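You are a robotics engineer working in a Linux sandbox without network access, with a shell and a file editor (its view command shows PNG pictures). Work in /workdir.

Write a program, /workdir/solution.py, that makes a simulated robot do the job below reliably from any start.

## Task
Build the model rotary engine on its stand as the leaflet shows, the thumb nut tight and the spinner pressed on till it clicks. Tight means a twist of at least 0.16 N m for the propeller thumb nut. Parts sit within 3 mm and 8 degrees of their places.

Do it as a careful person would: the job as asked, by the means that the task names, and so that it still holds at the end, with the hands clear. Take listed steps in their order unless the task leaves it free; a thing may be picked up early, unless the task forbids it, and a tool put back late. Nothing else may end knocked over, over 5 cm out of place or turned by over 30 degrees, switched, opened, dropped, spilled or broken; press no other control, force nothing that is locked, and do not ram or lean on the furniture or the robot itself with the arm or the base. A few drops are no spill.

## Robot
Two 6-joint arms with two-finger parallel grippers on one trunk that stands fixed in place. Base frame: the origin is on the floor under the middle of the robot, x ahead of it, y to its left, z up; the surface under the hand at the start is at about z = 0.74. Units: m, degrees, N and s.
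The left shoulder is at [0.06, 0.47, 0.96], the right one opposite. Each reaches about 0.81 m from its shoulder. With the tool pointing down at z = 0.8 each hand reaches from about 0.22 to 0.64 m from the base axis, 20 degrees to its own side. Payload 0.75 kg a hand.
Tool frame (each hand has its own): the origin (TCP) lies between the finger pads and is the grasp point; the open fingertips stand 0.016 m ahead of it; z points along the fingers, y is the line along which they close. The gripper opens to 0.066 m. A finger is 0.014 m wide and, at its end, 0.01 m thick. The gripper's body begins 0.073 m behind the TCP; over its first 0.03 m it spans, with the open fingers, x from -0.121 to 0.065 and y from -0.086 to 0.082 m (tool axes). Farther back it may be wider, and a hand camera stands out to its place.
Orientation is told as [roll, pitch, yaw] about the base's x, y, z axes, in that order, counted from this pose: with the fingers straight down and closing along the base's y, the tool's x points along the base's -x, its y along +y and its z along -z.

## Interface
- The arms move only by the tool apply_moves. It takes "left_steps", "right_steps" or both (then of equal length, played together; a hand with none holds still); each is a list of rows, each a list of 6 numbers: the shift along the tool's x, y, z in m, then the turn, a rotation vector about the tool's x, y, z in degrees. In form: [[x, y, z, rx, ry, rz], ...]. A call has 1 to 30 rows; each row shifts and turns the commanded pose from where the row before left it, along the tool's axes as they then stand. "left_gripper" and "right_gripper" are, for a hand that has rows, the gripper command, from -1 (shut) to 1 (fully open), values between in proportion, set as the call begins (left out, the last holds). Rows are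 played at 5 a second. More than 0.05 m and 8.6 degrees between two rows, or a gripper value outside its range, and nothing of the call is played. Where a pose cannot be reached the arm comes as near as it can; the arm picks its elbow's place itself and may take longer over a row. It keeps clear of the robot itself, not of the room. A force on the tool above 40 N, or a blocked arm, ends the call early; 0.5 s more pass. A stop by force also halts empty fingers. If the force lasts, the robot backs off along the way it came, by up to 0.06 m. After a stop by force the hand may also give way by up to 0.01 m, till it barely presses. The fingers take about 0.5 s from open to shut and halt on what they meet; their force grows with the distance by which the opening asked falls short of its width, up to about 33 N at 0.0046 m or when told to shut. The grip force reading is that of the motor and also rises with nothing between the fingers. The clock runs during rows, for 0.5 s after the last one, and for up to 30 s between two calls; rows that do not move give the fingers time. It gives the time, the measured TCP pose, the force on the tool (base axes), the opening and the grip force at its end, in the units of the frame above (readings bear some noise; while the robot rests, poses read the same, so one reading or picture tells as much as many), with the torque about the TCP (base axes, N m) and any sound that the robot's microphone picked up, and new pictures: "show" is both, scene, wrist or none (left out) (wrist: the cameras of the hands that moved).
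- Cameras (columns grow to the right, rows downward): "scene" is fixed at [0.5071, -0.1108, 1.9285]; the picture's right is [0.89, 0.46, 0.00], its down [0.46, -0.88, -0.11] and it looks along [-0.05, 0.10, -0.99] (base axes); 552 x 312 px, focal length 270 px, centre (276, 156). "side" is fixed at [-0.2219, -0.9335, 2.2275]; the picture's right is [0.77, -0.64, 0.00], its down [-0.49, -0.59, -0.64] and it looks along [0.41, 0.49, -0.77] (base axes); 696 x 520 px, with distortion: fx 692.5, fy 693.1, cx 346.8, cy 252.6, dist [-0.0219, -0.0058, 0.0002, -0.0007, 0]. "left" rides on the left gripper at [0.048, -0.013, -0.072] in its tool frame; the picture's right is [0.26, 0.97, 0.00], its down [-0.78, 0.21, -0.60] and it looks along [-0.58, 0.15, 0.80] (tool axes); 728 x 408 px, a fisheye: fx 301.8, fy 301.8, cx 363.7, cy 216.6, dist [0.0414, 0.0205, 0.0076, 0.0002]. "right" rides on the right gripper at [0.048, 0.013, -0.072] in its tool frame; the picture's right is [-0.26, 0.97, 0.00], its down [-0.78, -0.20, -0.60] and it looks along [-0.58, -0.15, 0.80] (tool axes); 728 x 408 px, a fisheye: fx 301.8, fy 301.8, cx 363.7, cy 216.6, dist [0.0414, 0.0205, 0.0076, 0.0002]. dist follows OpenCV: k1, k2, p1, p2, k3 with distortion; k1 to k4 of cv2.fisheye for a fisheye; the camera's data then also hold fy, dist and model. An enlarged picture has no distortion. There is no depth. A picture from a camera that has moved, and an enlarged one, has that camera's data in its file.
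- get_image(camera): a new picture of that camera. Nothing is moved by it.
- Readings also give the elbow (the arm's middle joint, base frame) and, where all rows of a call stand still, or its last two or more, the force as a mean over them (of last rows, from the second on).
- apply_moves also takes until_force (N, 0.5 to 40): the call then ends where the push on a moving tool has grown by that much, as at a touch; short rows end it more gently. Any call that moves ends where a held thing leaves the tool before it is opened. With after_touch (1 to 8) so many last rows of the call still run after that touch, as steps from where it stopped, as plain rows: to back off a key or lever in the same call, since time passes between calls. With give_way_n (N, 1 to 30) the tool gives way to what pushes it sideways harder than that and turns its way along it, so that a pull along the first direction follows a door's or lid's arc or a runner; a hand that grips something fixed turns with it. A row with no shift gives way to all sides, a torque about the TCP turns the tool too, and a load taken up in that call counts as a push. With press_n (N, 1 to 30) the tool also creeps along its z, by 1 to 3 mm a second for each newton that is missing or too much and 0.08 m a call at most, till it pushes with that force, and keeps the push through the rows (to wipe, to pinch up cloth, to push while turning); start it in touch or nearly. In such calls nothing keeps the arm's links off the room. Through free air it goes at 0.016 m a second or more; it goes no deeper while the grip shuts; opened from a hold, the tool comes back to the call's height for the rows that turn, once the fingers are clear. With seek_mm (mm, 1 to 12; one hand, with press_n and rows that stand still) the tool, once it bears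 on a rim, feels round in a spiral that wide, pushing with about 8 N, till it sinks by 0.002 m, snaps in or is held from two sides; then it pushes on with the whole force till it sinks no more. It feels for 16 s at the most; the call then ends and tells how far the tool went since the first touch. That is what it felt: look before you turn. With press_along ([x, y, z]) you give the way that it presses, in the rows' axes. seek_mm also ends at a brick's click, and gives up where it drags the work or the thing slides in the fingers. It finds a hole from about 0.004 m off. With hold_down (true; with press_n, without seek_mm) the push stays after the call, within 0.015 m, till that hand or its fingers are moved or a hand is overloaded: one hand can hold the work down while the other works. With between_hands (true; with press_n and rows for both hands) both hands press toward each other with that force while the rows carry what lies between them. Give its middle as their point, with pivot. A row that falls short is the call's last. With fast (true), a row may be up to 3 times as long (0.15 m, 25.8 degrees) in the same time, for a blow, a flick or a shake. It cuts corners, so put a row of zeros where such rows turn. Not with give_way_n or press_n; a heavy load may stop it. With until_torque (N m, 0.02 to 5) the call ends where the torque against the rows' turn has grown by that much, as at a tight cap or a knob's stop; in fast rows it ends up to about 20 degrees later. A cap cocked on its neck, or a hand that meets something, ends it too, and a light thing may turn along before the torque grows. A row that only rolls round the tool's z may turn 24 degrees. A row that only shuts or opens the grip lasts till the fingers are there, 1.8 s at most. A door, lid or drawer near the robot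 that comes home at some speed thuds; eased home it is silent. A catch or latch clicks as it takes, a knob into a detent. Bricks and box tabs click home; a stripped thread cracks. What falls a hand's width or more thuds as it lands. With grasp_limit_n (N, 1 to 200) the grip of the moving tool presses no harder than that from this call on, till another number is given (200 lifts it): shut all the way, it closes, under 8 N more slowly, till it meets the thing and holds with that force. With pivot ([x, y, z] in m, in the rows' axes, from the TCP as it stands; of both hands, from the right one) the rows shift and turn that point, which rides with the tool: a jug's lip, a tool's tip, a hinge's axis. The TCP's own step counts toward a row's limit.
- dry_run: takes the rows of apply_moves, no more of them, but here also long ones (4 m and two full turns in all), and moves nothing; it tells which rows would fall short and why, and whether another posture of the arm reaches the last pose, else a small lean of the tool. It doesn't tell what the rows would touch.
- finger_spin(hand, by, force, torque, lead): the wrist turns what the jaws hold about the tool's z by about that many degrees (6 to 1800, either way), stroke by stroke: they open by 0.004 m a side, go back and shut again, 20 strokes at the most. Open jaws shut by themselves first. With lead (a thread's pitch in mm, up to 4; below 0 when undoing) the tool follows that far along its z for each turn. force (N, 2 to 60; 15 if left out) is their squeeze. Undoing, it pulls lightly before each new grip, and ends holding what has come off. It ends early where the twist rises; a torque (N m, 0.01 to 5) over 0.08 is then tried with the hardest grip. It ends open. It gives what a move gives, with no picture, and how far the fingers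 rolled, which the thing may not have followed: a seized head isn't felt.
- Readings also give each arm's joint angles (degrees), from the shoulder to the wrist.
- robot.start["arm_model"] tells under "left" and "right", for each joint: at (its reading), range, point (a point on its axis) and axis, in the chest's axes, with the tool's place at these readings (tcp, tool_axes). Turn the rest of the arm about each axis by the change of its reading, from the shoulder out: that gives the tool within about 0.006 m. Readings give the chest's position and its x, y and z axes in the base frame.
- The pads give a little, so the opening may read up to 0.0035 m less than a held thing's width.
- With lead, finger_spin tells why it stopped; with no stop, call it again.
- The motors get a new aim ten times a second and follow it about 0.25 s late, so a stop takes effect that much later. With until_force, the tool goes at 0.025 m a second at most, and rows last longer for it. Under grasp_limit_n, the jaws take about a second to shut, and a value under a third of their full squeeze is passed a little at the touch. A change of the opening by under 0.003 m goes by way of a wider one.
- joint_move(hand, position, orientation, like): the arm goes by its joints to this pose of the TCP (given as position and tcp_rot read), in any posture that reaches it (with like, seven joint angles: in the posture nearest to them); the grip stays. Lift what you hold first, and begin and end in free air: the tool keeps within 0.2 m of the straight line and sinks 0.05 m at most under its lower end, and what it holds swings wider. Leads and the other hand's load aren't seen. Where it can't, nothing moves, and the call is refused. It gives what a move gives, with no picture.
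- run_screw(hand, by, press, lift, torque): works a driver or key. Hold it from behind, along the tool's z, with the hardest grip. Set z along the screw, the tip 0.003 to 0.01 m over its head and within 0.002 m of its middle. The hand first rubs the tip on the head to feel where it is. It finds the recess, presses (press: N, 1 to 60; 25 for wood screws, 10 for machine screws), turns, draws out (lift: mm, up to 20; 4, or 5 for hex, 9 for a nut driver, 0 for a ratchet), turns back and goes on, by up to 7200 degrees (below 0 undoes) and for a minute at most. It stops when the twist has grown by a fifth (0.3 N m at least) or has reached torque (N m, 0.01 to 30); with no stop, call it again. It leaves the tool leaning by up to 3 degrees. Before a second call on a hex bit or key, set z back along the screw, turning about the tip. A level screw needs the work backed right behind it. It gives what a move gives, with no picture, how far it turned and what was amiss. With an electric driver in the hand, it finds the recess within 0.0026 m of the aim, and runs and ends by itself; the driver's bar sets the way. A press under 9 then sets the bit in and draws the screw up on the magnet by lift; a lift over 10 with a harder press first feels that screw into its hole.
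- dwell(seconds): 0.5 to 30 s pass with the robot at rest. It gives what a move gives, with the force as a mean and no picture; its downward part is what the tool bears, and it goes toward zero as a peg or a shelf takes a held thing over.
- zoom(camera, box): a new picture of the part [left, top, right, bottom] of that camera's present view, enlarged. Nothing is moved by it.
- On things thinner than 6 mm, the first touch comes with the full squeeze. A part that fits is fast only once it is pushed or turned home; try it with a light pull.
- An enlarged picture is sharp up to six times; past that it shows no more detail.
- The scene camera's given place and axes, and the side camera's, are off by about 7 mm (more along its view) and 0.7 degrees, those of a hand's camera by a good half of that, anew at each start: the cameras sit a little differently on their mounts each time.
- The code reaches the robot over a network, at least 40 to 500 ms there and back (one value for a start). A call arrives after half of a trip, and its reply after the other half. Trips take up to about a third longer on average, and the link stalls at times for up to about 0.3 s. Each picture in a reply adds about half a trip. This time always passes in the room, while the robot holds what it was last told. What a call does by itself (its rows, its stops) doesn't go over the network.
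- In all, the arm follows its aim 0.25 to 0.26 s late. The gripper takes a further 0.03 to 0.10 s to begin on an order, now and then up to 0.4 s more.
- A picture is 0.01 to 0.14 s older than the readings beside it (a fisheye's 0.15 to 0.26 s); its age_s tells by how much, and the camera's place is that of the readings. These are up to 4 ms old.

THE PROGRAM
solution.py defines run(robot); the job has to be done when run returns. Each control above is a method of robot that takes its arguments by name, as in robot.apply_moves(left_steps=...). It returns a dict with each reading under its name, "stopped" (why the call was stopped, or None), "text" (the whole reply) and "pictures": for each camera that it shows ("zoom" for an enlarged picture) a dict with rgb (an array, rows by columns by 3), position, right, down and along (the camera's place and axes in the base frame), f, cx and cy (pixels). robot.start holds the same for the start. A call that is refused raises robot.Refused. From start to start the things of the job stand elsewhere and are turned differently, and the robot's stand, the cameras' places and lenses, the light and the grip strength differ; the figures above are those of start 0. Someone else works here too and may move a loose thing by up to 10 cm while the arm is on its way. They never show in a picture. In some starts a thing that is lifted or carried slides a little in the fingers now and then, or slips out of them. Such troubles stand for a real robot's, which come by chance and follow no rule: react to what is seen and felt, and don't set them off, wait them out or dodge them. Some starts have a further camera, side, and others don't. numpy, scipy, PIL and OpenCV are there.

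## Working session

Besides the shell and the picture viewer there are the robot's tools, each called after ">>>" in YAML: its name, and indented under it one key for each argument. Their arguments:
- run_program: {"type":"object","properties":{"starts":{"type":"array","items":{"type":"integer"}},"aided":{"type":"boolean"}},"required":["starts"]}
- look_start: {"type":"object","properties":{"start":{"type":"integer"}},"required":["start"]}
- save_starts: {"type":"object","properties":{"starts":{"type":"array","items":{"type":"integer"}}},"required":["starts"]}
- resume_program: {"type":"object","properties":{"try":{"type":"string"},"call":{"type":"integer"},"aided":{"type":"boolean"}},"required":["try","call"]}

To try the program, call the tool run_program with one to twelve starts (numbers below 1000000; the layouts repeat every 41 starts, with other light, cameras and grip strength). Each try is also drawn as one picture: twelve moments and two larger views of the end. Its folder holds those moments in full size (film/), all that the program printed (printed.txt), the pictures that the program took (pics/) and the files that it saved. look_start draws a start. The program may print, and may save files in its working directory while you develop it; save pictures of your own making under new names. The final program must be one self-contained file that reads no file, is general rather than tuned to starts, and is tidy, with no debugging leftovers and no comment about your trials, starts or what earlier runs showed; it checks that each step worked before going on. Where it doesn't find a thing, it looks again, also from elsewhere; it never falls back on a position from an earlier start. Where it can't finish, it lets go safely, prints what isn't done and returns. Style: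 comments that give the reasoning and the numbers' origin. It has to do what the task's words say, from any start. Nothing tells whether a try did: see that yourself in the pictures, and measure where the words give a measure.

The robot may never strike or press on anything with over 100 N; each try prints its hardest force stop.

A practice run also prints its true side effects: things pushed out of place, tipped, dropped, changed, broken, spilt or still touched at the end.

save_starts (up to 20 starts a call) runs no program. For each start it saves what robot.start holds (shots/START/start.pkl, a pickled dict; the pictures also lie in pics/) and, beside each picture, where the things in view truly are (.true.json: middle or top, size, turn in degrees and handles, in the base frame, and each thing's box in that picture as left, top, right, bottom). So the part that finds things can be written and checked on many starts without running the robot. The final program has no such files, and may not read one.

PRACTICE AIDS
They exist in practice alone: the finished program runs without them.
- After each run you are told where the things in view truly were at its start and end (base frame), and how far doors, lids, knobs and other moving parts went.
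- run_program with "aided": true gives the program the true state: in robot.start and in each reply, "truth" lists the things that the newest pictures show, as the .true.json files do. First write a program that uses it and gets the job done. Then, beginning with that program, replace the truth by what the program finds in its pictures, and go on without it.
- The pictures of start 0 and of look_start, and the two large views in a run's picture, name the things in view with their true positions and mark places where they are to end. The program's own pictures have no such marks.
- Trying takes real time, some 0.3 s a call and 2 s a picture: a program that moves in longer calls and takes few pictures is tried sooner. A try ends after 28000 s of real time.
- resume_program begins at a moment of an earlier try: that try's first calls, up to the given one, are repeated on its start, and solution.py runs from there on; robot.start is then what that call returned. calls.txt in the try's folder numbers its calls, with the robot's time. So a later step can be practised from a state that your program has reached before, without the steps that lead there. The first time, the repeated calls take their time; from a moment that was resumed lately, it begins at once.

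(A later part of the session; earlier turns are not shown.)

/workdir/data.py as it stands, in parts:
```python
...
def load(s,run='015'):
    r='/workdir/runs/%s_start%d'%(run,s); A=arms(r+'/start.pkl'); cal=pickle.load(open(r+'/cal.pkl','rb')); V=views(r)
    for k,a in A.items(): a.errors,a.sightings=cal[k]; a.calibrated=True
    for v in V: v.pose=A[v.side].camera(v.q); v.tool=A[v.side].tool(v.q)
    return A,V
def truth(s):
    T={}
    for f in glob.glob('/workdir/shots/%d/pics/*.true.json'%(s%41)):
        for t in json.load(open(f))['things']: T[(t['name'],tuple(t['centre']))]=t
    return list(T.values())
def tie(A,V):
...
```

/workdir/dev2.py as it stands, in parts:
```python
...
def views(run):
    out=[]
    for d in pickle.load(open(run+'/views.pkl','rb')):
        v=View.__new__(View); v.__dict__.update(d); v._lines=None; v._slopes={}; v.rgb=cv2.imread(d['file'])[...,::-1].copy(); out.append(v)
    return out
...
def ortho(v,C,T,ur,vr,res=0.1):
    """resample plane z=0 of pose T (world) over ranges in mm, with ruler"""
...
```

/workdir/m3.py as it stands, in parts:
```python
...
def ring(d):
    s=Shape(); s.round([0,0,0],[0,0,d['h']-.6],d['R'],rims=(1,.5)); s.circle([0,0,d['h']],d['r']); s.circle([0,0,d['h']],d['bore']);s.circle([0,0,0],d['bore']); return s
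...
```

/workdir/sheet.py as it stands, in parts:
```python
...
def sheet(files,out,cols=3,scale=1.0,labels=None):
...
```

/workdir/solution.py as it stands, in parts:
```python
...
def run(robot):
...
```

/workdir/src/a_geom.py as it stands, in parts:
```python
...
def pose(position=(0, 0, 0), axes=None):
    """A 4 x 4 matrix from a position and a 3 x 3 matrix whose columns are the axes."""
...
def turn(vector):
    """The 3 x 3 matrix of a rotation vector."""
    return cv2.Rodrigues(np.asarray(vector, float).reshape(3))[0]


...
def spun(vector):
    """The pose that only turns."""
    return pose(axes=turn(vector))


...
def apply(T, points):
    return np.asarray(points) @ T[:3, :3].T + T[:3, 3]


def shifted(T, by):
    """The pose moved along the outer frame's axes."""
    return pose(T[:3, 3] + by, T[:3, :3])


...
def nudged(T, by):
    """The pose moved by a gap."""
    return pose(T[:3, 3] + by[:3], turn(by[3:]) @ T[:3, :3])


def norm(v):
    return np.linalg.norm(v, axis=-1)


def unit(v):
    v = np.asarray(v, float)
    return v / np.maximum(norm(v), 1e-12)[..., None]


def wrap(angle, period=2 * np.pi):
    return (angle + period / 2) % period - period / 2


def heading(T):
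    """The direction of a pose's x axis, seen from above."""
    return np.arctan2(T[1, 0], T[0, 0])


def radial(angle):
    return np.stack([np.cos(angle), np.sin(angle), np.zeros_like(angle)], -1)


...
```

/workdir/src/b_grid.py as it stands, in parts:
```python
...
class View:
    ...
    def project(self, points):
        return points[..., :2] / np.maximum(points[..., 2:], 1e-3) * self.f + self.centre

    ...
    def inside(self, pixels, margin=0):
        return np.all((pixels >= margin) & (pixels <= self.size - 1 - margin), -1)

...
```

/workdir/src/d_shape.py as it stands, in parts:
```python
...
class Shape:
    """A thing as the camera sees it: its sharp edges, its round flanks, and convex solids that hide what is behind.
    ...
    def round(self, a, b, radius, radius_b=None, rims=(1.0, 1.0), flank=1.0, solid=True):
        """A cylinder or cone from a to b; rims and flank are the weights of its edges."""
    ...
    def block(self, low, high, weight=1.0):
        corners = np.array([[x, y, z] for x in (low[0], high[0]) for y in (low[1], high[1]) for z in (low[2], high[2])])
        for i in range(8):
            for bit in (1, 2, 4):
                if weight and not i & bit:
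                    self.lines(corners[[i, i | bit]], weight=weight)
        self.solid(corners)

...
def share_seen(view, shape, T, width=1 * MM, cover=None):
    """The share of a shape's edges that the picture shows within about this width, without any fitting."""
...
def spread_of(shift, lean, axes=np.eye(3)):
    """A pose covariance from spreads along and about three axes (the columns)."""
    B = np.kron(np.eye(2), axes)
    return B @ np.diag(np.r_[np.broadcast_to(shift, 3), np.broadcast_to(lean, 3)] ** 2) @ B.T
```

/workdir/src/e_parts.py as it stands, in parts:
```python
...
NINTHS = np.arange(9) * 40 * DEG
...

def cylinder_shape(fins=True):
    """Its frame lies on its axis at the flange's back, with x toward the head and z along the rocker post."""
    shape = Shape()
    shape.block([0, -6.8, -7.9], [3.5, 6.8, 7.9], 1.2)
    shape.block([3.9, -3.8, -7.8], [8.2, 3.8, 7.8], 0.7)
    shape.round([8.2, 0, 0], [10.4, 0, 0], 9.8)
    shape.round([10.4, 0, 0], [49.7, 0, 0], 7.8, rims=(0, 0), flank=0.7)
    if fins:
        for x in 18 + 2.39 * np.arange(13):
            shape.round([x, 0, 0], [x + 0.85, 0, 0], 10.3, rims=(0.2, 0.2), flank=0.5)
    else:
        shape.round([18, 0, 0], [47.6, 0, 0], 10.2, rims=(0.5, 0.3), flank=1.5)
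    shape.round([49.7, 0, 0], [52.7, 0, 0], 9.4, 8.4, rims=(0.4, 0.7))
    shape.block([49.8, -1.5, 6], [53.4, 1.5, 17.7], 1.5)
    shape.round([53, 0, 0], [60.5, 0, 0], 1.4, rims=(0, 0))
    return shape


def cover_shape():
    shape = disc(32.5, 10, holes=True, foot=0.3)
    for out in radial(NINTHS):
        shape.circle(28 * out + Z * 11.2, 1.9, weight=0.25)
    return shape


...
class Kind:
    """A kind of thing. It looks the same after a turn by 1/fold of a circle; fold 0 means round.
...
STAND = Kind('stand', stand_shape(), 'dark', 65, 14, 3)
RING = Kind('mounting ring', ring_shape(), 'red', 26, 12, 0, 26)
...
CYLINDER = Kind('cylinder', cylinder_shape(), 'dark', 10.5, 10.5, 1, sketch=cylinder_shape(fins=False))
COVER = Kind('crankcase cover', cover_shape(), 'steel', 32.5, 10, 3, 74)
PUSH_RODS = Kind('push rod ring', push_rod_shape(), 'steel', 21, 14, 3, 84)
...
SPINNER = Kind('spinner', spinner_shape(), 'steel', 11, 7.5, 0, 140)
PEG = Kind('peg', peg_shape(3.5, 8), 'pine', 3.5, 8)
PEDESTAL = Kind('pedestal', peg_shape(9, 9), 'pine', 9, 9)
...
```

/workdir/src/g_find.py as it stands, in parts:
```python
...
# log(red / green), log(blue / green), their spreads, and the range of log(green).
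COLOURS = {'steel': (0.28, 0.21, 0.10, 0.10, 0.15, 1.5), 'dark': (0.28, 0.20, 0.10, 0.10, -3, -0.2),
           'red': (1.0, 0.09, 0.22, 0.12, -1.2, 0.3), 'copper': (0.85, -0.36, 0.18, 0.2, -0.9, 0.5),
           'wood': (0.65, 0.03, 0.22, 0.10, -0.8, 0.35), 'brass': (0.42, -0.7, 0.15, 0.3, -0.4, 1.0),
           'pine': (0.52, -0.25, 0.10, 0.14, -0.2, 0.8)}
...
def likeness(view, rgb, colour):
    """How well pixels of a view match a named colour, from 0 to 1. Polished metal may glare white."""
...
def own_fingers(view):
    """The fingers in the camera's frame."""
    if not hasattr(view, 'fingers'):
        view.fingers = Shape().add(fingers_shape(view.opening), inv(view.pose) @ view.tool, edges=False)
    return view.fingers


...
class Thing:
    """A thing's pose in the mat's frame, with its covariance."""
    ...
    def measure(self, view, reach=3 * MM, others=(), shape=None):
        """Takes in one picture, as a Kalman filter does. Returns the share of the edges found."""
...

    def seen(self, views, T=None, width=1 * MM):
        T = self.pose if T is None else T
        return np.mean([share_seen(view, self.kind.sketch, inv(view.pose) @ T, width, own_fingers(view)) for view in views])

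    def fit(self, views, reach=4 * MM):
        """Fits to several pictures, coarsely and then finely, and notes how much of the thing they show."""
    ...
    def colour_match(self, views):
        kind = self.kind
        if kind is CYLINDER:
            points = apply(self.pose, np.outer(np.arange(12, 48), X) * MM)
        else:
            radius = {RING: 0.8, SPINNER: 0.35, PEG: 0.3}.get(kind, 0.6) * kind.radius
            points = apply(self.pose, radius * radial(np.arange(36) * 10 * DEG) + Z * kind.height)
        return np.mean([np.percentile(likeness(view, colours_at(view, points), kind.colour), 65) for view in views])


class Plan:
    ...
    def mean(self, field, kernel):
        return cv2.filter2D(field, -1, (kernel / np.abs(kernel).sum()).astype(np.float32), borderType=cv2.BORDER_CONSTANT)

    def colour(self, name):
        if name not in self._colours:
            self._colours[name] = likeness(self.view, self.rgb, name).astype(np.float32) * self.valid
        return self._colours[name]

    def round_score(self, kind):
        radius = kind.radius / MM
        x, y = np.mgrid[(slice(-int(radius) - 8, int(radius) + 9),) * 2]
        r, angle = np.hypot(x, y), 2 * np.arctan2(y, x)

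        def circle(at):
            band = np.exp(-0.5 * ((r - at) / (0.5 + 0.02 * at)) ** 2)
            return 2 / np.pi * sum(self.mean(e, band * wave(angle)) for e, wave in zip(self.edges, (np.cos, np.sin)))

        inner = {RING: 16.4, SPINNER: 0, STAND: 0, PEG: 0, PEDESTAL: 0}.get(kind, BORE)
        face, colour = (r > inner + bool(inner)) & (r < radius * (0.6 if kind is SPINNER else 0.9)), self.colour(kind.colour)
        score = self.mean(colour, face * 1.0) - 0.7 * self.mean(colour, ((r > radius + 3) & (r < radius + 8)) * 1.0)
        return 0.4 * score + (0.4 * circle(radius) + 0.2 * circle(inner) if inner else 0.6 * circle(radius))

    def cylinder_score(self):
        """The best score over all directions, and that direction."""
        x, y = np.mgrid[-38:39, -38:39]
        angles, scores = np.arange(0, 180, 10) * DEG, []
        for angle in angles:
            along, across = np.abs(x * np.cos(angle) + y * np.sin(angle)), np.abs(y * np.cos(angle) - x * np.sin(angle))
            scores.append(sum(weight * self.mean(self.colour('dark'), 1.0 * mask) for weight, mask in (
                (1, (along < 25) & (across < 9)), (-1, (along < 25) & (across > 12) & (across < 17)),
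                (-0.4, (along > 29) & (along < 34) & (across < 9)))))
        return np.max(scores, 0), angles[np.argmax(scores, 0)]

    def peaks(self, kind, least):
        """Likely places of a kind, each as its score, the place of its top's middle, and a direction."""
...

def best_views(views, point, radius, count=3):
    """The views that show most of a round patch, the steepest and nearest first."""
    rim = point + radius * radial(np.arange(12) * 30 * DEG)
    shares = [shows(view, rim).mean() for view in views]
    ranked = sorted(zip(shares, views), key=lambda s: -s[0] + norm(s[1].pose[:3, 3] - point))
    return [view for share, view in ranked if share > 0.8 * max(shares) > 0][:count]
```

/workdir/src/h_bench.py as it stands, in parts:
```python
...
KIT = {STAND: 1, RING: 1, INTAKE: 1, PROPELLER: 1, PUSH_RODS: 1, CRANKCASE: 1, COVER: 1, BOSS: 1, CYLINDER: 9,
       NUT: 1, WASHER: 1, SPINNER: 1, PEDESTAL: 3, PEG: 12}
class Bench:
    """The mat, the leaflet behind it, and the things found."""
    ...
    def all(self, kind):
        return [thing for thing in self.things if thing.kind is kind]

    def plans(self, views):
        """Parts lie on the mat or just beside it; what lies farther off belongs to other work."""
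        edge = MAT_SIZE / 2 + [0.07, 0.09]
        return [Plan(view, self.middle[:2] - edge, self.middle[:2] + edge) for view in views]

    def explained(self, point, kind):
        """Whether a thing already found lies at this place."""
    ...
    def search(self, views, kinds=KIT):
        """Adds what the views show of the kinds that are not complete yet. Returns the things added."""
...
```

View /workdir/start0/pics/000_side.png

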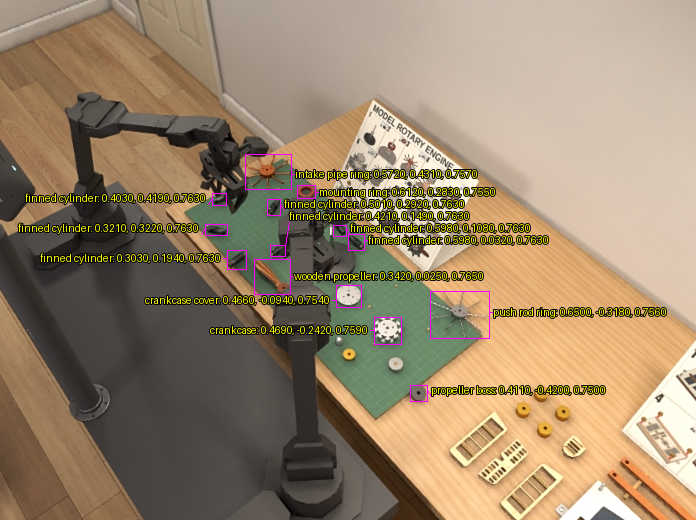

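```bash
cd /workdir && cat t4.py sheet.py && ls v | head -80 && ls runs/014_start14 | head -80 && python3 -c "
import pickle
for d in pickle.load(open('runs/014_start14/views.pkl','rb')): print(d['tag'],d.get('side'),d['file'][-9:],end=' | ')
"; nproc; free -g
```

```text
from dev2 import *
from sheet import sheet
class Rb: pass
def arms(run):
    rb=Rb(); rb.start=pickle.load(open(run,'rb')); mat=pose([0,0,0.749]); return {s:Arm(rb,s,mat) for s in('left','right')}
def mosaic(V,z=0,res=1.0):
    x=np.arange(780,180,-res); y=np.arange(740,-560,-res); P=np.stack(np.broadcast_arrays(x[:,None],y[None,:],z),-1)*MM
    best=np.zeros(P.shape[:2]); im=np.zeros(P.shape[:2]+(3,),np.uint8)
    for v in V:
        p=apply(inv(v.pose),P); px=v.project(p); d=v.pose[:3,3]-P; w=d[...,2]/norm(d)*v.inside(px,1)*(p[...,2]>0.05)
        t=apply(inv(v.tool)@v.pose,p); e=apply(inv(v.tool),v.pose[:3,3]); u=e+(t-e)*((0.017-e[2])/(t[...,2]-e[2]))[...,None]
        w=w*~((u[...,0]<0.012)&(np.abs(u[...,1])>0.028))
        o=cv2.remap(v.rgb,px.astype(np.float32),None,cv2.INTER_LINEAR); m=w>best; im[m]=o[m]; best[m]=w[m]
    return im[...,::-1].copy()
if __name__=='__main__':
  ims=[]
  for s in(4,8,14,30):
    A=arms('runs/008_start%d/start.pkl'%s); V=views('runs/008_start%d'%s); ph0=None
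    for side,a in A.items():
        for v in V:
            if v.side==side:
                H=grid_terms(v,v.C,0.5)[0]/0.3**2; a.sightings.append((v.q,v.C,np.linalg.inv(H)+np.diag(np.r_[[0.2*MM]*3,[0.04*DEG]*3]**2)))
        a.refit(False)
        miss=np.array([gap(a.camera(q),C)[:2] for q,C,_ in a.sightings]); ph=np.angle(np.exp(2j*np.pi*miss/GRID).sum(0))/2/np.pi*GRID
        if ph0 is None: ph0=ph
        ph=ph0+wrap(ph-ph0,GRID)
        print(s,side,'phase',ph/MM,np.abs(wrap(miss-ph,GRID)).max(0)/MM,end=' ')
        a.sightings=[(q,shifted(C,np.r_[ph+wrap(m-ph,GRID)-m,0]),S) for (q,C,S),m in zip(a.sightings,miss)]; a.refit(); a.refit()
        print(np.abs([gap(a.camera(q),C)/np.r_[[MM]*3,[DEG]*3] for q,C,_ in a.sightings]).max(0),a.errors[6:9]/MM)
    for v in V: v.pose=A[v.side].camera(v.q); v.tool=A[v.side].tool(v.q)
    ims.append(mosaic(V))
  sheet(ims[:3:2],'v/a.png',1,1.25)
import sys,cv2,numpy as np
def sheet(files,out,cols=3,scale=1.0,labels=None):
    ims=[cv2.imread(f) if isinstance(f,str) else f for f in files]
    ims=[cv2.resize(i,None,fx=scale,fy=scale,interpolation=cv2.INTER_AREA if scale<1 else cv2.INTER_CUBIC) for i in ims]
    h=max(i.shape[0] for i in ims);w=max(i.shape[1] for i in ims)
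    rows=(len(ims)+cols-1)//cols
    S=np.zeros((rows*h,cols*w,3),np.uint8)
    for k,i in enumerate(ims):
        i=i.copy()
        l=labels[k] if labels else (files[k][-28:] if isinstance(files[k],str) else str(k))
        cv2.putText(i,l,(3,14),0,0.45,(0,0,0),3);cv2.putText(i,l,(3,14),0,0.45,(0,255,255),1)
        S[k//cols*h:k//cols*h+i.shape[0],k%cols*w:k%cols*w+i.shape[1]]=i
    cv2.imwrite(out,S)
if __name__=='__main__':
    sheet(sys.argv[4:],sys.argv[1],int(sys.argv[2]),float(sys.argv[3]))
T.pkl
a.png
b.png
o1.txt
o2.txt
s14.png
s4.png
things0.pkl
things11.pkl
things13.pkl
things14.pkl
things17.pkl
things2.pkl
things22.pkl
things31.pkl
things37.pkl
things39.pkl
things4.pkl
things5.pkl
cal.pkl
calls.txt
film
film.png
im000.jpg
im001.jpg
im002.jpg
im003.jpg
im004.jpg
im005.jpg
im006.jpg
im007.jpg
im008.jpg
im009.jpg
im010.jpg
im011.jpg
im012.jpg
im013.jpg
im014.jpg
im015.jpg
im016.jpg
im017.jpg
im018.jpg
im019.jpg
im020.jpg
im021.jpg
im022.jpg
im023.jpg
im024.jpg
im025.jpg
im026.jpg
im027.jpg
im028.jpg
im029.jpg
im030.jpg
im031.jpg
im032.jpg
im033.jpg
im034.jpg
im035.jpg
im036.jpg
im037.jpg
im038.jpg
im039.jpg
im040.jpg
im041.jpg
im042.jpg
im043.jpg
im044.jpg
im045.jpg
im046.jpg
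im047.jpg
im048.jpg
im049.jpg
log.txt
pics
printed.txt
solution.py
start.pkl
views.pkl
survey right im000.jpg | survey right im001.jpg | survey right im002.jpg | survey right im003.jpg | survey right im004.jpg | survey right im005.jpg | survey left im006.jpg | survey left im007.jpg | survey left im008.jpg | survey left im009.jpg | survey left im010.jpg | survey left im011.jpg | washer right im012.jpg | washer right im013.jpg | washer right im014.jpg | nut right im015.jpg | nut right im016.jpg | nut right im017.jpg | spinner right im018.jpg | spinner right im019.jpg | spinner right im020.jpg | rods right im021.jpg | rods right im022.jpg | rods right im023.jpg | prop right im024.jpg | prop right im025.jpg | prop right im026.jpg | hub right im027.jpg | hub right im028.jpg | hub right im029.jpg | ring left im030.jpg | ring left im031.jpg | ring left im032.jpg | intake left im033.jpg | intake left im034.jpg | intake left im035.jpg | cyl left im036.jpg | cyl left im037.jpg | cyl left im038.jpg | cyl left im039.jpg | cyl left im040.jpg | cyl left im041.jpg | cyl left im042.jpg | cyl left im043.jpg | cylr left im044.jpg | cylr left im045.jpg | cylr left im046.jpg | cylr left im047.jpg | cylr left im048.jpg | cylr left im049.jpg | 2
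               total        used        free      shared  buff/cache   available
Mem:               3           0           3           0           0           3
Swap:              0           0           0
```

```bash
cd /workdir && R=runs/014_start14 && python3 sheet.py v/a.png 4 0.5 $R/im013.jpg $R/im016.jpg $R/im019.jpg $R/im025.jpg $R/im027.jpg $R/im029.jpg $R/im037.jpg $R/im045.jpg && python3 -c "
import cv2;print(cv2.imread('v/a.png').shape)"; ls runs/003_start3 | head -30
```

```text
(728, 1456, 3)
calls.txt
film
film.png
pics
printed.txt
solution.py
```

View /workdir/v/a.png

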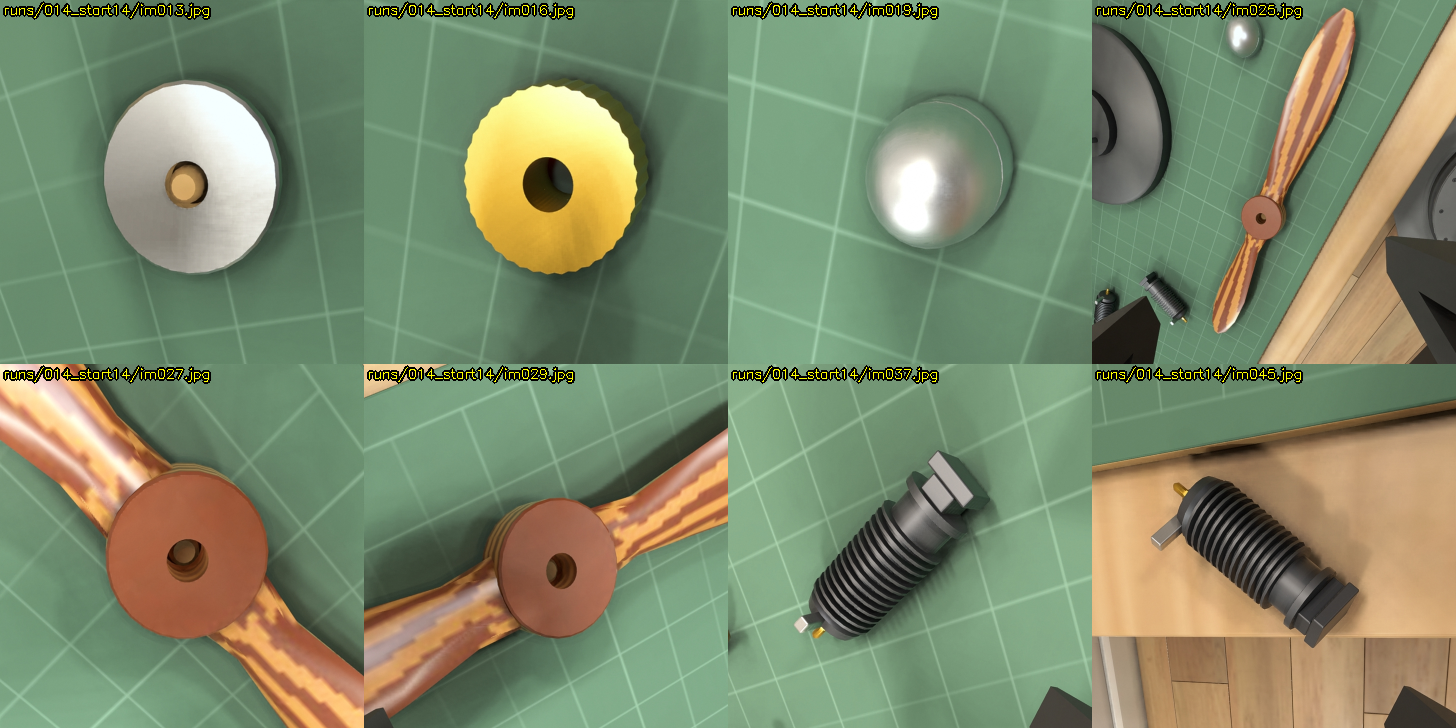

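```bash
cd /workdir && cat > t7.py <<'E'
from data import *
from h_bench import *
ims=[];lab=[]
for s in (0,2,11,13,22,39):
    A,V=load(s); tie(A,V); V=[v for v in V if v.tag=='survey']
    th=pickle.load(open('v/things%d.pkl'%s,'rb')); Tt=truth(s)
    off=[apply(t[1],Z*0.006) for t in th if t[0]=='mounting ring'][0]-[t for t in Tt if t['name']=='mounting ring'][0]['centre']
    for t in sorted([t for t in Tt if 'cyl' in t['name']],key=lambda t:-t['tilt'])[:5]:
        c=np.array(t['centre'])+off; v=best_views(V,c,0.03)[0]
        ims.append(ortho(v,v.pose,pose(c,turn(Z*t['yaw']*DEG)),(-45,45),(-25,25),0.33)); lab.append('%d t%d z%d'%(s,t['tilt'],c[2]/MM))
sheet(ims,'v/a.png',5,1,lab)
E
python3 t7.py
```

```text
(no output)
```

View /workdir/v/a.png

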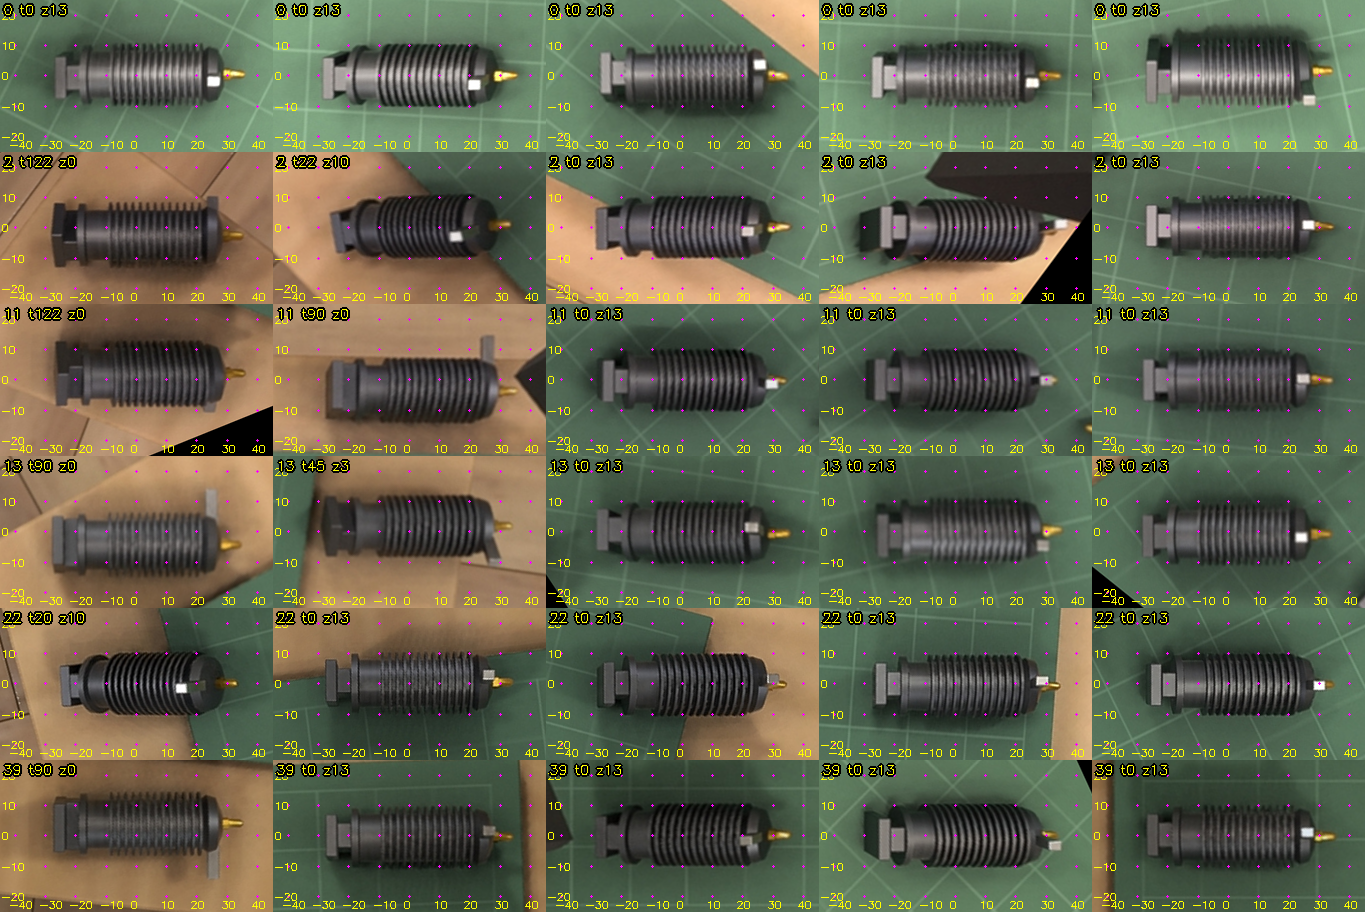

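```bash
cd /workdir && python3 - <<'E'
import re
p='src/e_parts.py'; s=open(p).read()
old=s[s.index('def cylinder_shape'):s.index('def cover_shape')]
new='''def cylinder_shape(barrel=1.0, fins=True):
    """Its frame lies on its axis at the flange's back, with x toward the head and z along the rocker post.

    barrel is the weight of the round edges, which say nothing about how it is rolled.
    """
    shape = Shape()
    shape.block([0, -6.8, -7.9], [3.5, 6.8, 7.9], 1.2)
    shape.block([3.9, -3.8, -7.8], [8.2, 3.8, 7.8], 0.7)
    shape.block([49.8, -1.5, 6], [53.4, 1.5, 17.7], 1.5)
    shape.round([8.2, 0, 0], [10.4, 0, 0], 9.8, rims=(barrel, barrel), flank=barrel)
    shape.round([10.4, 0, 0], [49.7, 0, 0], 7.8, rims=(0, 0), flank=0.7 * barrel)
    if fins:
        for x in 18 + 2.39 * np.arange(13):
            shape.round([x, 0, 0], [x + 0.85, 0, 0], 10.3, rims=(0.2, 0.2), flank=0.5)
    else:
        shape.round([18, 0, 0], [47.6, 0, 0], 10.2, rims=(0.5 * barrel, 0.3 * barrel), flank=1.5 * barrel)
    shape.round([49.7, 0, 0], [52.7, 0, 0], 9.4, 8.4, rims=(0.4 * barrel, 0.7 * barrel), flank=barrel)
    shape.round([53, 0, 0], [60.5, 0, 0], 1.4, rims=(0, 0), flank=barrel)
    return shape


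'''
s=s.replace(old,new)
s=s.replace("COVER = Kind(","CYLINDER_ENDS = cylinder_shape(0, fins=False)\nCOVER = Kind(")
open(p,'w').write(s)

p='src/g_find.py'; s=open(p).read()
s=s.replace("""COLOURS = {'steel': (0.28, 0.21, 0.10, 0.10, 0.15, 1.5), 'dark': (0.28, 0.20, 0.10, 0.10, -3, -0.2),
""","""COLOURS = {'steel': (0.28, 0.21, 0.10, 0.10, 0.15, 1.5), 'dark': (0.28, 0.20, 0.10, 0.10, -3, -0.2),
           'grey': (0.28, 0.22, 0.13, 0.13, -3, 1.5),
""")
s=s.replace("""    def seen(self, views, T=None, width=1 * MM):
        T = self.pose if T is None else T
        return np.mean([share_seen(view, self.kind.sketch, inv(view.pose) @ T, width, own_fingers(view)) for view in views])
""","""    def seen(self, views, T=None, width=1 * MM, shape=None):
        T, shape = self.pose if T is None else T, shape or self.kind.sketch
        return np.mean([share_seen(view, shape, inv(view.pose) @ T, width, own_fingers(view)) for view in views])
""")
s=s.replace("""        score = self.mean(colour, face""","""        score = self.mean(colour, face""")
s=s.replace("self.mean(self.colour('dark'), 1.0 * mask)","self.mean(self.colour('grey'), 1.0 * mask)")
a=s.index('ROLLS = ')
s=s[:a]+'''class Patch:
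    """The part of a view round a cylinder, as votes for and against each pixel's being grey, or brass."""

    def __init__(self, view, point):
        self.view, self.to_camera = view, inv(view.pose)
        p = apply(self.to_camera, point)
        self.zoom = 2.5 * p[2] / MM / view.f        # to 2.5 pixels a millimetre
        self.corner = view.project(p) - 130 / self.zoom
        grid = (self.corner + np.stack(np.meshgrid(*[np.arange(260)] * 2), -1) / self.zoom).astype(np.float32)
        rgb = cv2.remap(cv2.GaussianBlur(view.rgb, (0, 0), max(0.4 / self.zoom, 0.5)), grid, None, cv2.INTER_LINEAR)
        valid = view.inside(grid) & (self.mask(own_fingers(view).solids, np.eye(4)) == 0)
        self.grey = (np.minimum(3 * likeness(view, rgb, 'grey'), 2) - 1).astype(np.float32) * valid
        self.brass = (2 * likeness(view, rgb, 'brass')).astype(np.float32) * valid

    def mask(self, solids, T):
        mask = np.zeros((260, 260), np.uint8)
        for *_, corners in solids:
            pixels = np.clip((self.view.project(apply(T, corners)) - self.corner) * self.zoom, -2000, 2000)
            cv2.fillConvexPoly(mask, cv2.convexHull(np.int32(pixels * 16)), 1, shift=4)
        return mask

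    def score(self, T):
        """About 1 where the cylinder's outline holds just the grey, and its spark plug lies on brass."""
        *body, plug = CYLINDER.sketch.solids
        body, plug = self.mask(body, self.to_camera @ T), self.mask([plug], self.to_camera @ T)
        return (np.sum(self.grey[body > 0]) + 4 * np.sum(self.brass[plug > body])) / (1050 * 2.5 ** 2)


RESTING = spread_of([3 * MM, 3 * MM, 0.4 * MM], [0.4 * DEG, 0.4 * DEG, 5 * DEG])
LEANING = spread_of([4 * MM, 4 * MM, 5 * MM], [9 * DEG, 9 * DEG, 5 * DEG])


def best_turn(thing, views, angles, axis=Z, width=1.2 * MM):
    """Turns a thing about one of its axes by the angle at which the pictures show most of it."""
    thing.pose = max((thing.pose @ spun(axis * angle) for angle in angles), key=lambda T: thing.seen(views, T, width))


def climb(score, T, moves, sizes):
    """Tries moves of falling size on a pose for as long as they raise its score."""
    best = score(T)
    for size in sizes:
        for _ in range(8):
            before = best
            for move in moves:
                for way in (size, -size):
                    trial = move(T, way)
                    value = score(trial)
                    if value > best:
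                        best, T = value, trial
                        break
            if best == before:
                break
    return best, T


def fit_cylinder(views, guesses):
    """A cylinder by its outline first, since its many fins lead the edges astray; then its roll, then all edges."""
    centre = pose(X * 28 * MM)
    patches = [Patch(view, (guesses[0] @ centre)[:3, 3]) for view in views]

    def outline(T):
        return np.mean([patch.score(T) for patch in patches])

    def slide(way):
        return lambda T, by: shifted(T, way(T) * by * MM)

    def swing(axis):
        return lambda T, by: nudged(T @ centre, np.r_[0, 0, 0, axis(T) * by * 2 * DEG]) @ inv(centre)

    def across(T):
        return unit(np.cross(Z, T[:3, 0]))

    level = [slide(lambda T: T[:3, 0]), slide(across), swing(lambda T: Z)]
    free = level + [slide(lambda T: unit(T[:3, 3] - views[0].pose[:3, 3])), swing(across)]
    value, T = max((climb(outline, T, level, (3, 1)) for T in guesses), key=lambda fit: fit[0])
    leaning = climb(outline, T, free, (3, 1.5, 0.7))
    value, T = leaning if leaning[0] > value + 0.015 else (value, T)
    thing = Thing(CYLINDER, T, None)
    rolls = [T @ spun(X * angle) for angle in np.arange(-135, 136, 7.5) * DEG]
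    thing.pose = max(rolls, key=lambda T: 3 * outline(T) + thing.seen(views[:2], T, 1 * MM, CYLINDER_ENDS))
    for shape, reach in ((CYLINDER_ENDS, 2 * MM), (CYLINDER.shape, 1 * MM)):
        thing.spread = spread_of(1.5 * MM, [5 * DEG, 3 * DEG, 2 * DEG], thing.pose[:3, :3])
        for view in views:
            thing.measure(view, reach, shape=shape)
    thing.share = outline(thing.pose)
    return thing


def identify(kind, views, eye, ray, angle, floors):
    """The best fit of a kind that lies along a ray, either resting level on one of the floors or leaning."""
    tops = [eye + ray * (floor + kind.height - eye[2]) / ray[2] for floor in floors]
    if kind is CYLINDER:
        return fit_cylinder(views, [pose(top - 27 * MM * radial(way), turn(Z * way))
                                    for top in tops for way in (angle, angle + np.pi)])
    tries = []
    for top in tops:
        thing = Thing(kind, pose(top - Z * kind.height), RESTING)
        if kind.fold:
            best_turn(thing, views[:2], np.arange(0, 360 / kind.fold, 3) * DEG, width=2 * MM)
        tries.append(thing.fit(views))
    best = max(tries, key=lambda thing: thing.share)
    if kind.fold == 3 and kind is not STAND:        # spokes and slots come every 40 degrees, the holes every 120
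        best_turn(best, views, NINTHS[:3])
    best = Thing(kind, best.pose, RESTING).fit(views, 2 * MM)
    if kind in (STAND, SPINNER, PEG, PEDESTAL):
        return best
    leaning = [Thing(kind, best.pose, LEANING).fit(views, 6 * MM)]
    if max(best.share, leaning[0].share) < 0.5:
        for way in (X, -X, Y, -Y):
            T = pose(best.middle) @ spun(best.pose[:3, :3] @ way * 16 * DEG) @ pose(-best.middle) @ best.pose
            leaning.append(Thing(kind, T, LEANING).fit(views, 4 * MM))
    leaning = max(leaning, key=lambda thing: thing.share)
    return leaning if leaning.share > best.share + 0.05 else best


'''+s[s.index('def best_views'):]
s=s.replace("""        if kind is CYLINDER:
            points = apply(self.pose, np.outer(np.arange(12, 48), X) * MM)
        else:
            radius = {RING: 0.8, SPINNER: 0.35, PEG: 0.3}.get(kind, 0.6) * kind.radius
            points = apply(self.pose, radius * radial(np.arange(36) * 10 * DEG) + Z * kind.height)
""","""        if kind is CYLINDER:
            return 1.0
        radius = {RING: 0.8, SPINNER: 0.35, PEG: 0.3}.get(kind, 0.6) * kind.radius
        points = apply(self.pose, radius * radial(np.arange(36) * 10 * DEG) + Z * kind.height)
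""")
open(p,'w').write(s)
E
cat > t8.py <<'E'
from data import *
from h_bench import *
import time,sys
for s in map(int,sys.argv[1:]):
    A,V=load(s); tie(A,V); V=[v for v in V if v.tag=='survey']; b=Bench(V[0].mid)
    K={k.name:k for k in KIT}
    for n,T,S,m in pickle.load(open('v/things%d.pkl'%s,'rb')):
        if K[n] not in (CYLINDER,PEG,PEDESTAL): t=Thing(K[n],T,S); t.merit=m; b.things.append(t)
    t0=time.time(); b.search(V,[CYLINDER]); dt=time.time()-t0
    Tt=truth(s); ring=[t for t in Tt if t['name']=='mounting ring'][0]; off=b.all(RING)[0].middle-ring['centre']; o=[]
    for t in Tt:
        if 'cyl' not in t['name']: continue
        c=np.array(t['centre'])+off; cs=b.all(CYLINDER)
        cen=lambda x:apply(x.pose,[0.027,0,0.0036])
        x=min(cs,key=lambda x:norm(cen(x)-c)) if cs else None
        if x is None or norm(cen(x)-c)>0.015: o.append('MISS t%d'%(t['tilt'])); continue
        e=(cen(x)-c)/MM; dy=wrap(heading(x.pose)-t['yaw']*DEG)/DEG
        if norm(e[:2])>2 or abs(e[2])>2.5 or abs(dy)>3 or abs(x.tilt/DEG-t['tilt'])>4: o.append('%s yaw%d t%d/%d m%.2f'%(e.round(),dy,x.tilt/DEG,t['tilt'],x.merit))
    print(s,'%.0fs'%dt,np.array(sorted(t.merit for t in b.all(CYLINDER)))[[0,-1]],o)
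E
(python3 t8.py 0 2 4 5 11 13 > v/o1.txt 2>&1 & python3 t8.py 14 17 22 31 37 39 > v/o2.txt 2>&1; wait; cat v/o1.txt v/o2.txt)
```

```text
0 22s [0.67 0.96] ['[-1. -1.  0.] yaw1 t8/0 m0.80', '[0. 0. 4.] yaw0 t1/0 m0.96', '[-1. -1. -3.] yaw0 t8/0 m0.93']
2 20s [0.63 0.81] ['[ 1. -1.  4.] yaw0 t20/122 m0.66']
4 23s [0.65 0.95] ['[0. 0. 1.] yaw1 t8/0 m0.80', 'MISS t13']
5 19s [0.71 0.97] ['[-2.  1. -5.] yaw0 t5/122 m0.88', '[-0. -0. -6.] yaw0 t15/0 m0.96']
11 22s [0.52 0.82] ['[-1. -1.  1.] yaw0 t5/0 m0.82', '[ 2. -6.  5.] yaw0 t51/122 m0.52', 'MISS t0', 'MISS t0']
13 23s [0.66 0.92] ['[-0.  0.  0.] yaw0 t5/0 m0.77', '[-1. -1.  1.] yaw-1 t85/90 m0.84', '[-2.  2. -8.] yaw0 t20/45 m0.79']
14 24s [0.67 0.94] ['[ 0.  1. -4.] yaw0 t35/45 m0.71', '[-1. -1.  0.] yaw0 t4/0 m0.78', '[ -1.   3. -10.] yaw0 t6/0 m0.67']
17 21s [0.76 0.89] ['[ -3.  -2. -13.] yaw-1 t10/0 m0.89', '[-1. -0.  1.] yaw-1 t4/0 m0.78', '[ 1.  1. -8.] yaw1 t9/0 m0.81', '[-0.  0.  0.] yaw0 t7/0 m0.84']
22 21s [0.62 0.97] ['[ -2.   2. -10.] yaw-1 t8/0 m0.97', 'MISS t20', '[ 1. -1.  0.] yaw0 t6/0 m0.74', '[-1.  0.  1.] yaw1 t9/0 m0.82', '[-2. -2. -6.] yaw0 t4/0 m0.86']
31 21s [0.66 0.98] ['[-1.  2. -0.] yaw1 t30/0 m0.68', '[  2.   3. -12.] yaw0 t12/0 m0.70', '[-1.  1. -5.] yaw0 t8/0 m0.98']
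37 19s [0.61 0.91] ['[-0.  1. -5.] yaw1 t15/0 m0.81', '[-0.  1. -4.] yaw0 t4/0 m0.84', '[0. 0. 3.] yaw0 t6/0 m0.72', '[  2.   2. -13.] yaw1 t5/12 m0.75', '[ 0.  2. -7.] yaw0 t3/0 m0.82', '[-2.  1.  5.] yaw-5 t19/0 m0.61']
39 20s [0.58 0.93] ['[1. 1. 2.] yaw0 t9/0 m0.67', '[-0. -1.  3.] yaw0 t89/90 m0.74']
```

```bash
cd /workdir && cat > t9.py <<'E'
from data import *
from h_bench import *
import time,sys,cProfile,pstats
for s in (4,11,22):
    A,V=load(s); tie(A,V); V=[v for v in V if v.tag=='survey']; b=Bench(V[0].mid)
    K={k.name:k for k in KIT}
    for n,T,S,m in pickle.load(open('v/things%d.pkl'%s,'rb')):
        if K[n] not in (CYLINDER,PEG,PEDESTAL): t=Thing(K[n],T,S); t.merit=m; b.things.append(t)
    Tt=truth(s); ring=[t for t in Tt if t['name']=='mounting ring'][0]; off=b.all(RING)[0].middle-ring['centre']
    C=np.array([t['centre'] for t in Tt if 'cyl' in t['name']])+off
    t0=time.time(); pl=b.plans(V); t1=time.time(); pk=sorted((p for plan in pl for p in plan.peaks(CYLINDER,0.25)),key=lambda p:-p[0]); print(t1-t0,time.time()-t1)
    print([('%.2f'%p[0],int(np.argmin(norm(C-p[1]-p[2]))) if norm(C-p[1]-p[2]).min()<0.02 else 'x'+'e'*b.explained(p[1]+p[2],CYLINDER)) for p in pk if not b.explained(p[1]+p[2],CYLINDER) or norm(C-p[1]-p[2]).min()<0.02]); print((C-b.middle)[:,:2].round(2).tolist())
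cProfile.run('b.search(V,[CYLINDER])','/tmp/p'); pstats.Stats('/tmp/p').sort_stats('cumtime').print_stats(22)
E
python3 t9.py | cut -c1-900 | sed 's#/workdir/src/##'
```

```text
0.526935338973999 10.36518907546997
[('0.85', 3), ('0.82', 0), ('0.82', 1), ('0.82', 2), ('0.81', 1), ('0.80', 1), ('0.80', 2), ('0.80', 0), ('0.80', 7), ('0.78', 6), ('0.78', 7), ('0.78', 7), ('0.78', 4), ('0.78', 4), ('0.77', 7), ('0.77', 3), ('0.77', 4), ('0.75', 5), ('0.74', 8), ('0.70', 'x'), ('0.69', 0), ('0.68', 'x'), ('0.65', 8), ('0.63', 'x'), ('0.63', 6), ('0.62', 4), ('0.60', 4), ('0.59', 'x'), ('0.58', 'x'), ('0.57', 7), ('0.56', 8), ('0.56', 'x'), ('0.55', 3), ('0.55', 8), ('0.54', 5), ('0.54', 'x'), ('0.52', 'x'), ('0.50', 'x'), ('0.50', 'x'), ('0.49', 7), ('0.48', 'x'), ('0.48', 'x'), ('0.48', 2), ('0.48', 'x'), ('0.48', 'x'), ('0.47', 'x'), ('0.46', 'x'), ('0.45', 'x'), ('0.45', 'x'), ('0.45', 5), ('0.45', 'x'), ('0.44', 'x'), ('0.43', 'x'), ('0.41', 3), ('0.41', 'x'), ('0.41', 'x'), ('0.40', 'x'), ('0.40', 'x'), ('0.40', 'x'), ('0.38', 'x'), ('0.38', 'x'), ('0.37', 'x'), ('0.37', 'x'), ('0.36', 'x'), ('0.3
[[-0.08, 0.25], [-0.13, 0.13], [-0.09, -0.02], [-0.02, 0.45], [-0.0, 0.11], [-0.15, 0.24], [-0.13, 0.39], [-0.01, 0.21], [0.05, 0.44]]
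0.5058774948120117 10.220823526382446
[('0.82', 0), ('0.81', 4), ('0.81', 5), ('0.80', 7), ('0.79', 3), ('0.79', 0), ('0.79', 2), ('0.78', 7), ('0.78', 0), ('0.78', 1), ('0.78', 1), ('0.78', 0), ('0.77', 2), ('0.77', 8), ('0.75', 8), ('0.74', 1), ('0.74', 5), ('0.74', 1), ('0.73', 6), ('0.70', 7), ('0.70', 2), ('0.66', 4), ('0.65', 5), ('0.65', 0), ('0.64', 5), ('0.63', 'x'), ('0.62', 'x'), ('0.61', 'x'), ('0.58', 3), ('0.55', 'x'), ('0.54', 0), ('0.54', 8), ('0.53', 0), ('0.53', 6), ('0.53', 3), ('0.51', 'x'), ('0.50', 'x'), ('0.49', 'x'), ('0.49', 'x'), ('0.48', 'x'), ('0.45', 3), ('0.44', 'x'), ('0.44', 'x'), ('0.44', 'x'), ('0.42', 'x'), ('0.41', 'x'), ('0.41', 'x'), ('0.41', 'x'), ('0.41', 'x'), ('0.40', 'x'), ('0.40', 'x'), ('0.39', 'x'), ('0.39', 'x'), ('0.39', 'x'), ('0.38', 'x'), ('0.36', 'x'), ('0.36', 'x'), ('0.35', 'x'), ('0.35', 'x'), ('0.34', 'x'), ('0.34', 'x'), ('0.33', 'x'), ('0.33', 'x'), ('0.32', 'x'), ('0
[[0.02, 0.32], [-0.04, 0.26], [-0.09, 0.35], [-0.01, 0.45], [-0.2, 0.27], [-0.12, 0.27], [-0.14, 0.44], [-0.08, 0.08], [-0.17, -0.05]]
0.5248892307281494 10.294927835464478
[('0.82', 2), ('0.81', 5), ('0.80', 5), ('0.80', 7), ('0.79', 4), ('0.79', 1), ('0.79', 4), ('0.79', 0), ('0.78', 5), ('0.78', 4), ('0.78', 7), ('0.77', 6), ('0.77', 4), ('0.76', 7), ('0.76', 0), ('0.76', 6), ('0.75', 5), ('0.75', 6), ('0.74', 3), ('0.74', 8), ('0.70', 2), ('0.63', 4), ('0.61', 'x'), ('0.60', 7), ('0.60', 'x'), ('0.58', 'x'), ('0.57', 7), ('0.57', 'x'), ('0.56', 'x'), ('0.54', 'x'), ('0.54', 8), ('0.53', 'x'), ('0.50', 'x'), ('0.50', 'x'), ('0.49', 'x'), ('0.48', 'x'), ('0.46', 'x'), ('0.44', 'x'), ('0.44', 'x'), ('0.42', 'x'), ('0.42', 'x'), ('0.41', 'x'), ('0.41', 'x'), ('0.40', 'x'), ('0.39', 'x'), ('0.38', 'x'), ('0.38', 'x'), ('0.38', 'x'), ('0.38', 'x'), ('0.35',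 'x'), ('0.35', 'x'), ('0.34', 'x'), ('0.34', 'x'), ('0.34', 'x'), ('0.32', 'x'), ('0.32', 'x'), ('0.32', 'x'), ('0.32', 'x'), ('0.31', 'x'), ('0.30', 'x'), ('0.30', 'x'), ('0.29', 'x'), ('0.29', 'x'), ('0.
[[0.02, 0.44], [-0.16, 0.44], [-0.15, 0.34], [-0.09, 0.46], [0.04, 0.22], [-0.02, 0.28], [-0.03, 0.38], [0.14, 0.18], [-0.19, 0.13]]
Mon Dec 21 12:24:01 2026    /tmp/p

         1342428 function calls (1341947 primitive calls) in 14.842 seconds

   Ordered by: cumulative time
   List reduced from 246 to 22 due to restriction <22>

   ncalls  tottime  percall  cumtime  percall filename:lineno(function)
        1    0.000    0.000   14.842   14.842 {built-in method builtins.exec}
        1    0.000    0.000   14.842   14.842 <string>:1(<module>)
        1    0.000    0.000   14.842   14.842 h_bench.py:40(search)
    25334    0.019    0.000   10.474    0.000 {built-in method builtins.sorted}
      159    0.000    0.000   10.453    0.066 h_bench.py:48(<genexpr>)
       12    0.005    0.000   10.453    0.871 g_find.py:160(peaks)
       12    0.041    0.003   10.428    0.869 g_find.py:149(cylinder_score)
      225    0.068    0.000   10.128    0.045 {built-in method builtins.sum}
      864    0.088    0.000   10.061    0.012 g_find.py:155(<genexpr>)
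      648    0.014    0.000    9.875    0.015 g_find.py:127(mean)
      648    9.845    0.015    9.845    0.015 {filter2D}
        9    0.001    0.000    3.771    0.419 g_find.py:258(identify)
        9    0.003    0.000    3.769    0.419 g_find.py:225(fit_cylinder)
 1361/880    0.002    0.000    2.619    0.003 {built-in method builtins.max}
      333    0.002    0.000    2.011    0.006 g_find.py:249(<lambda>)
      333    0.006    0.000    1.672    0.005 g_find.py:79(seen)
      481    0.014    0.000    1.643    0.003 d_shape.py:223(share_seen)
      513    0.037    0.000    1.503    0.003 d_shape.py:141(seen_edges)
     1146    0.432    0.000    1.357    0.001 d_shape.py:125(hides)
     1442    0.007    0.000    1.287    0.001 g_find.py:230(outline)
     2364    0.318    0.000    1.231    0.001 g_find.py:191(score)
       35    0.003    0.000    1.053    0.030 g_find.py:207(climb)
```

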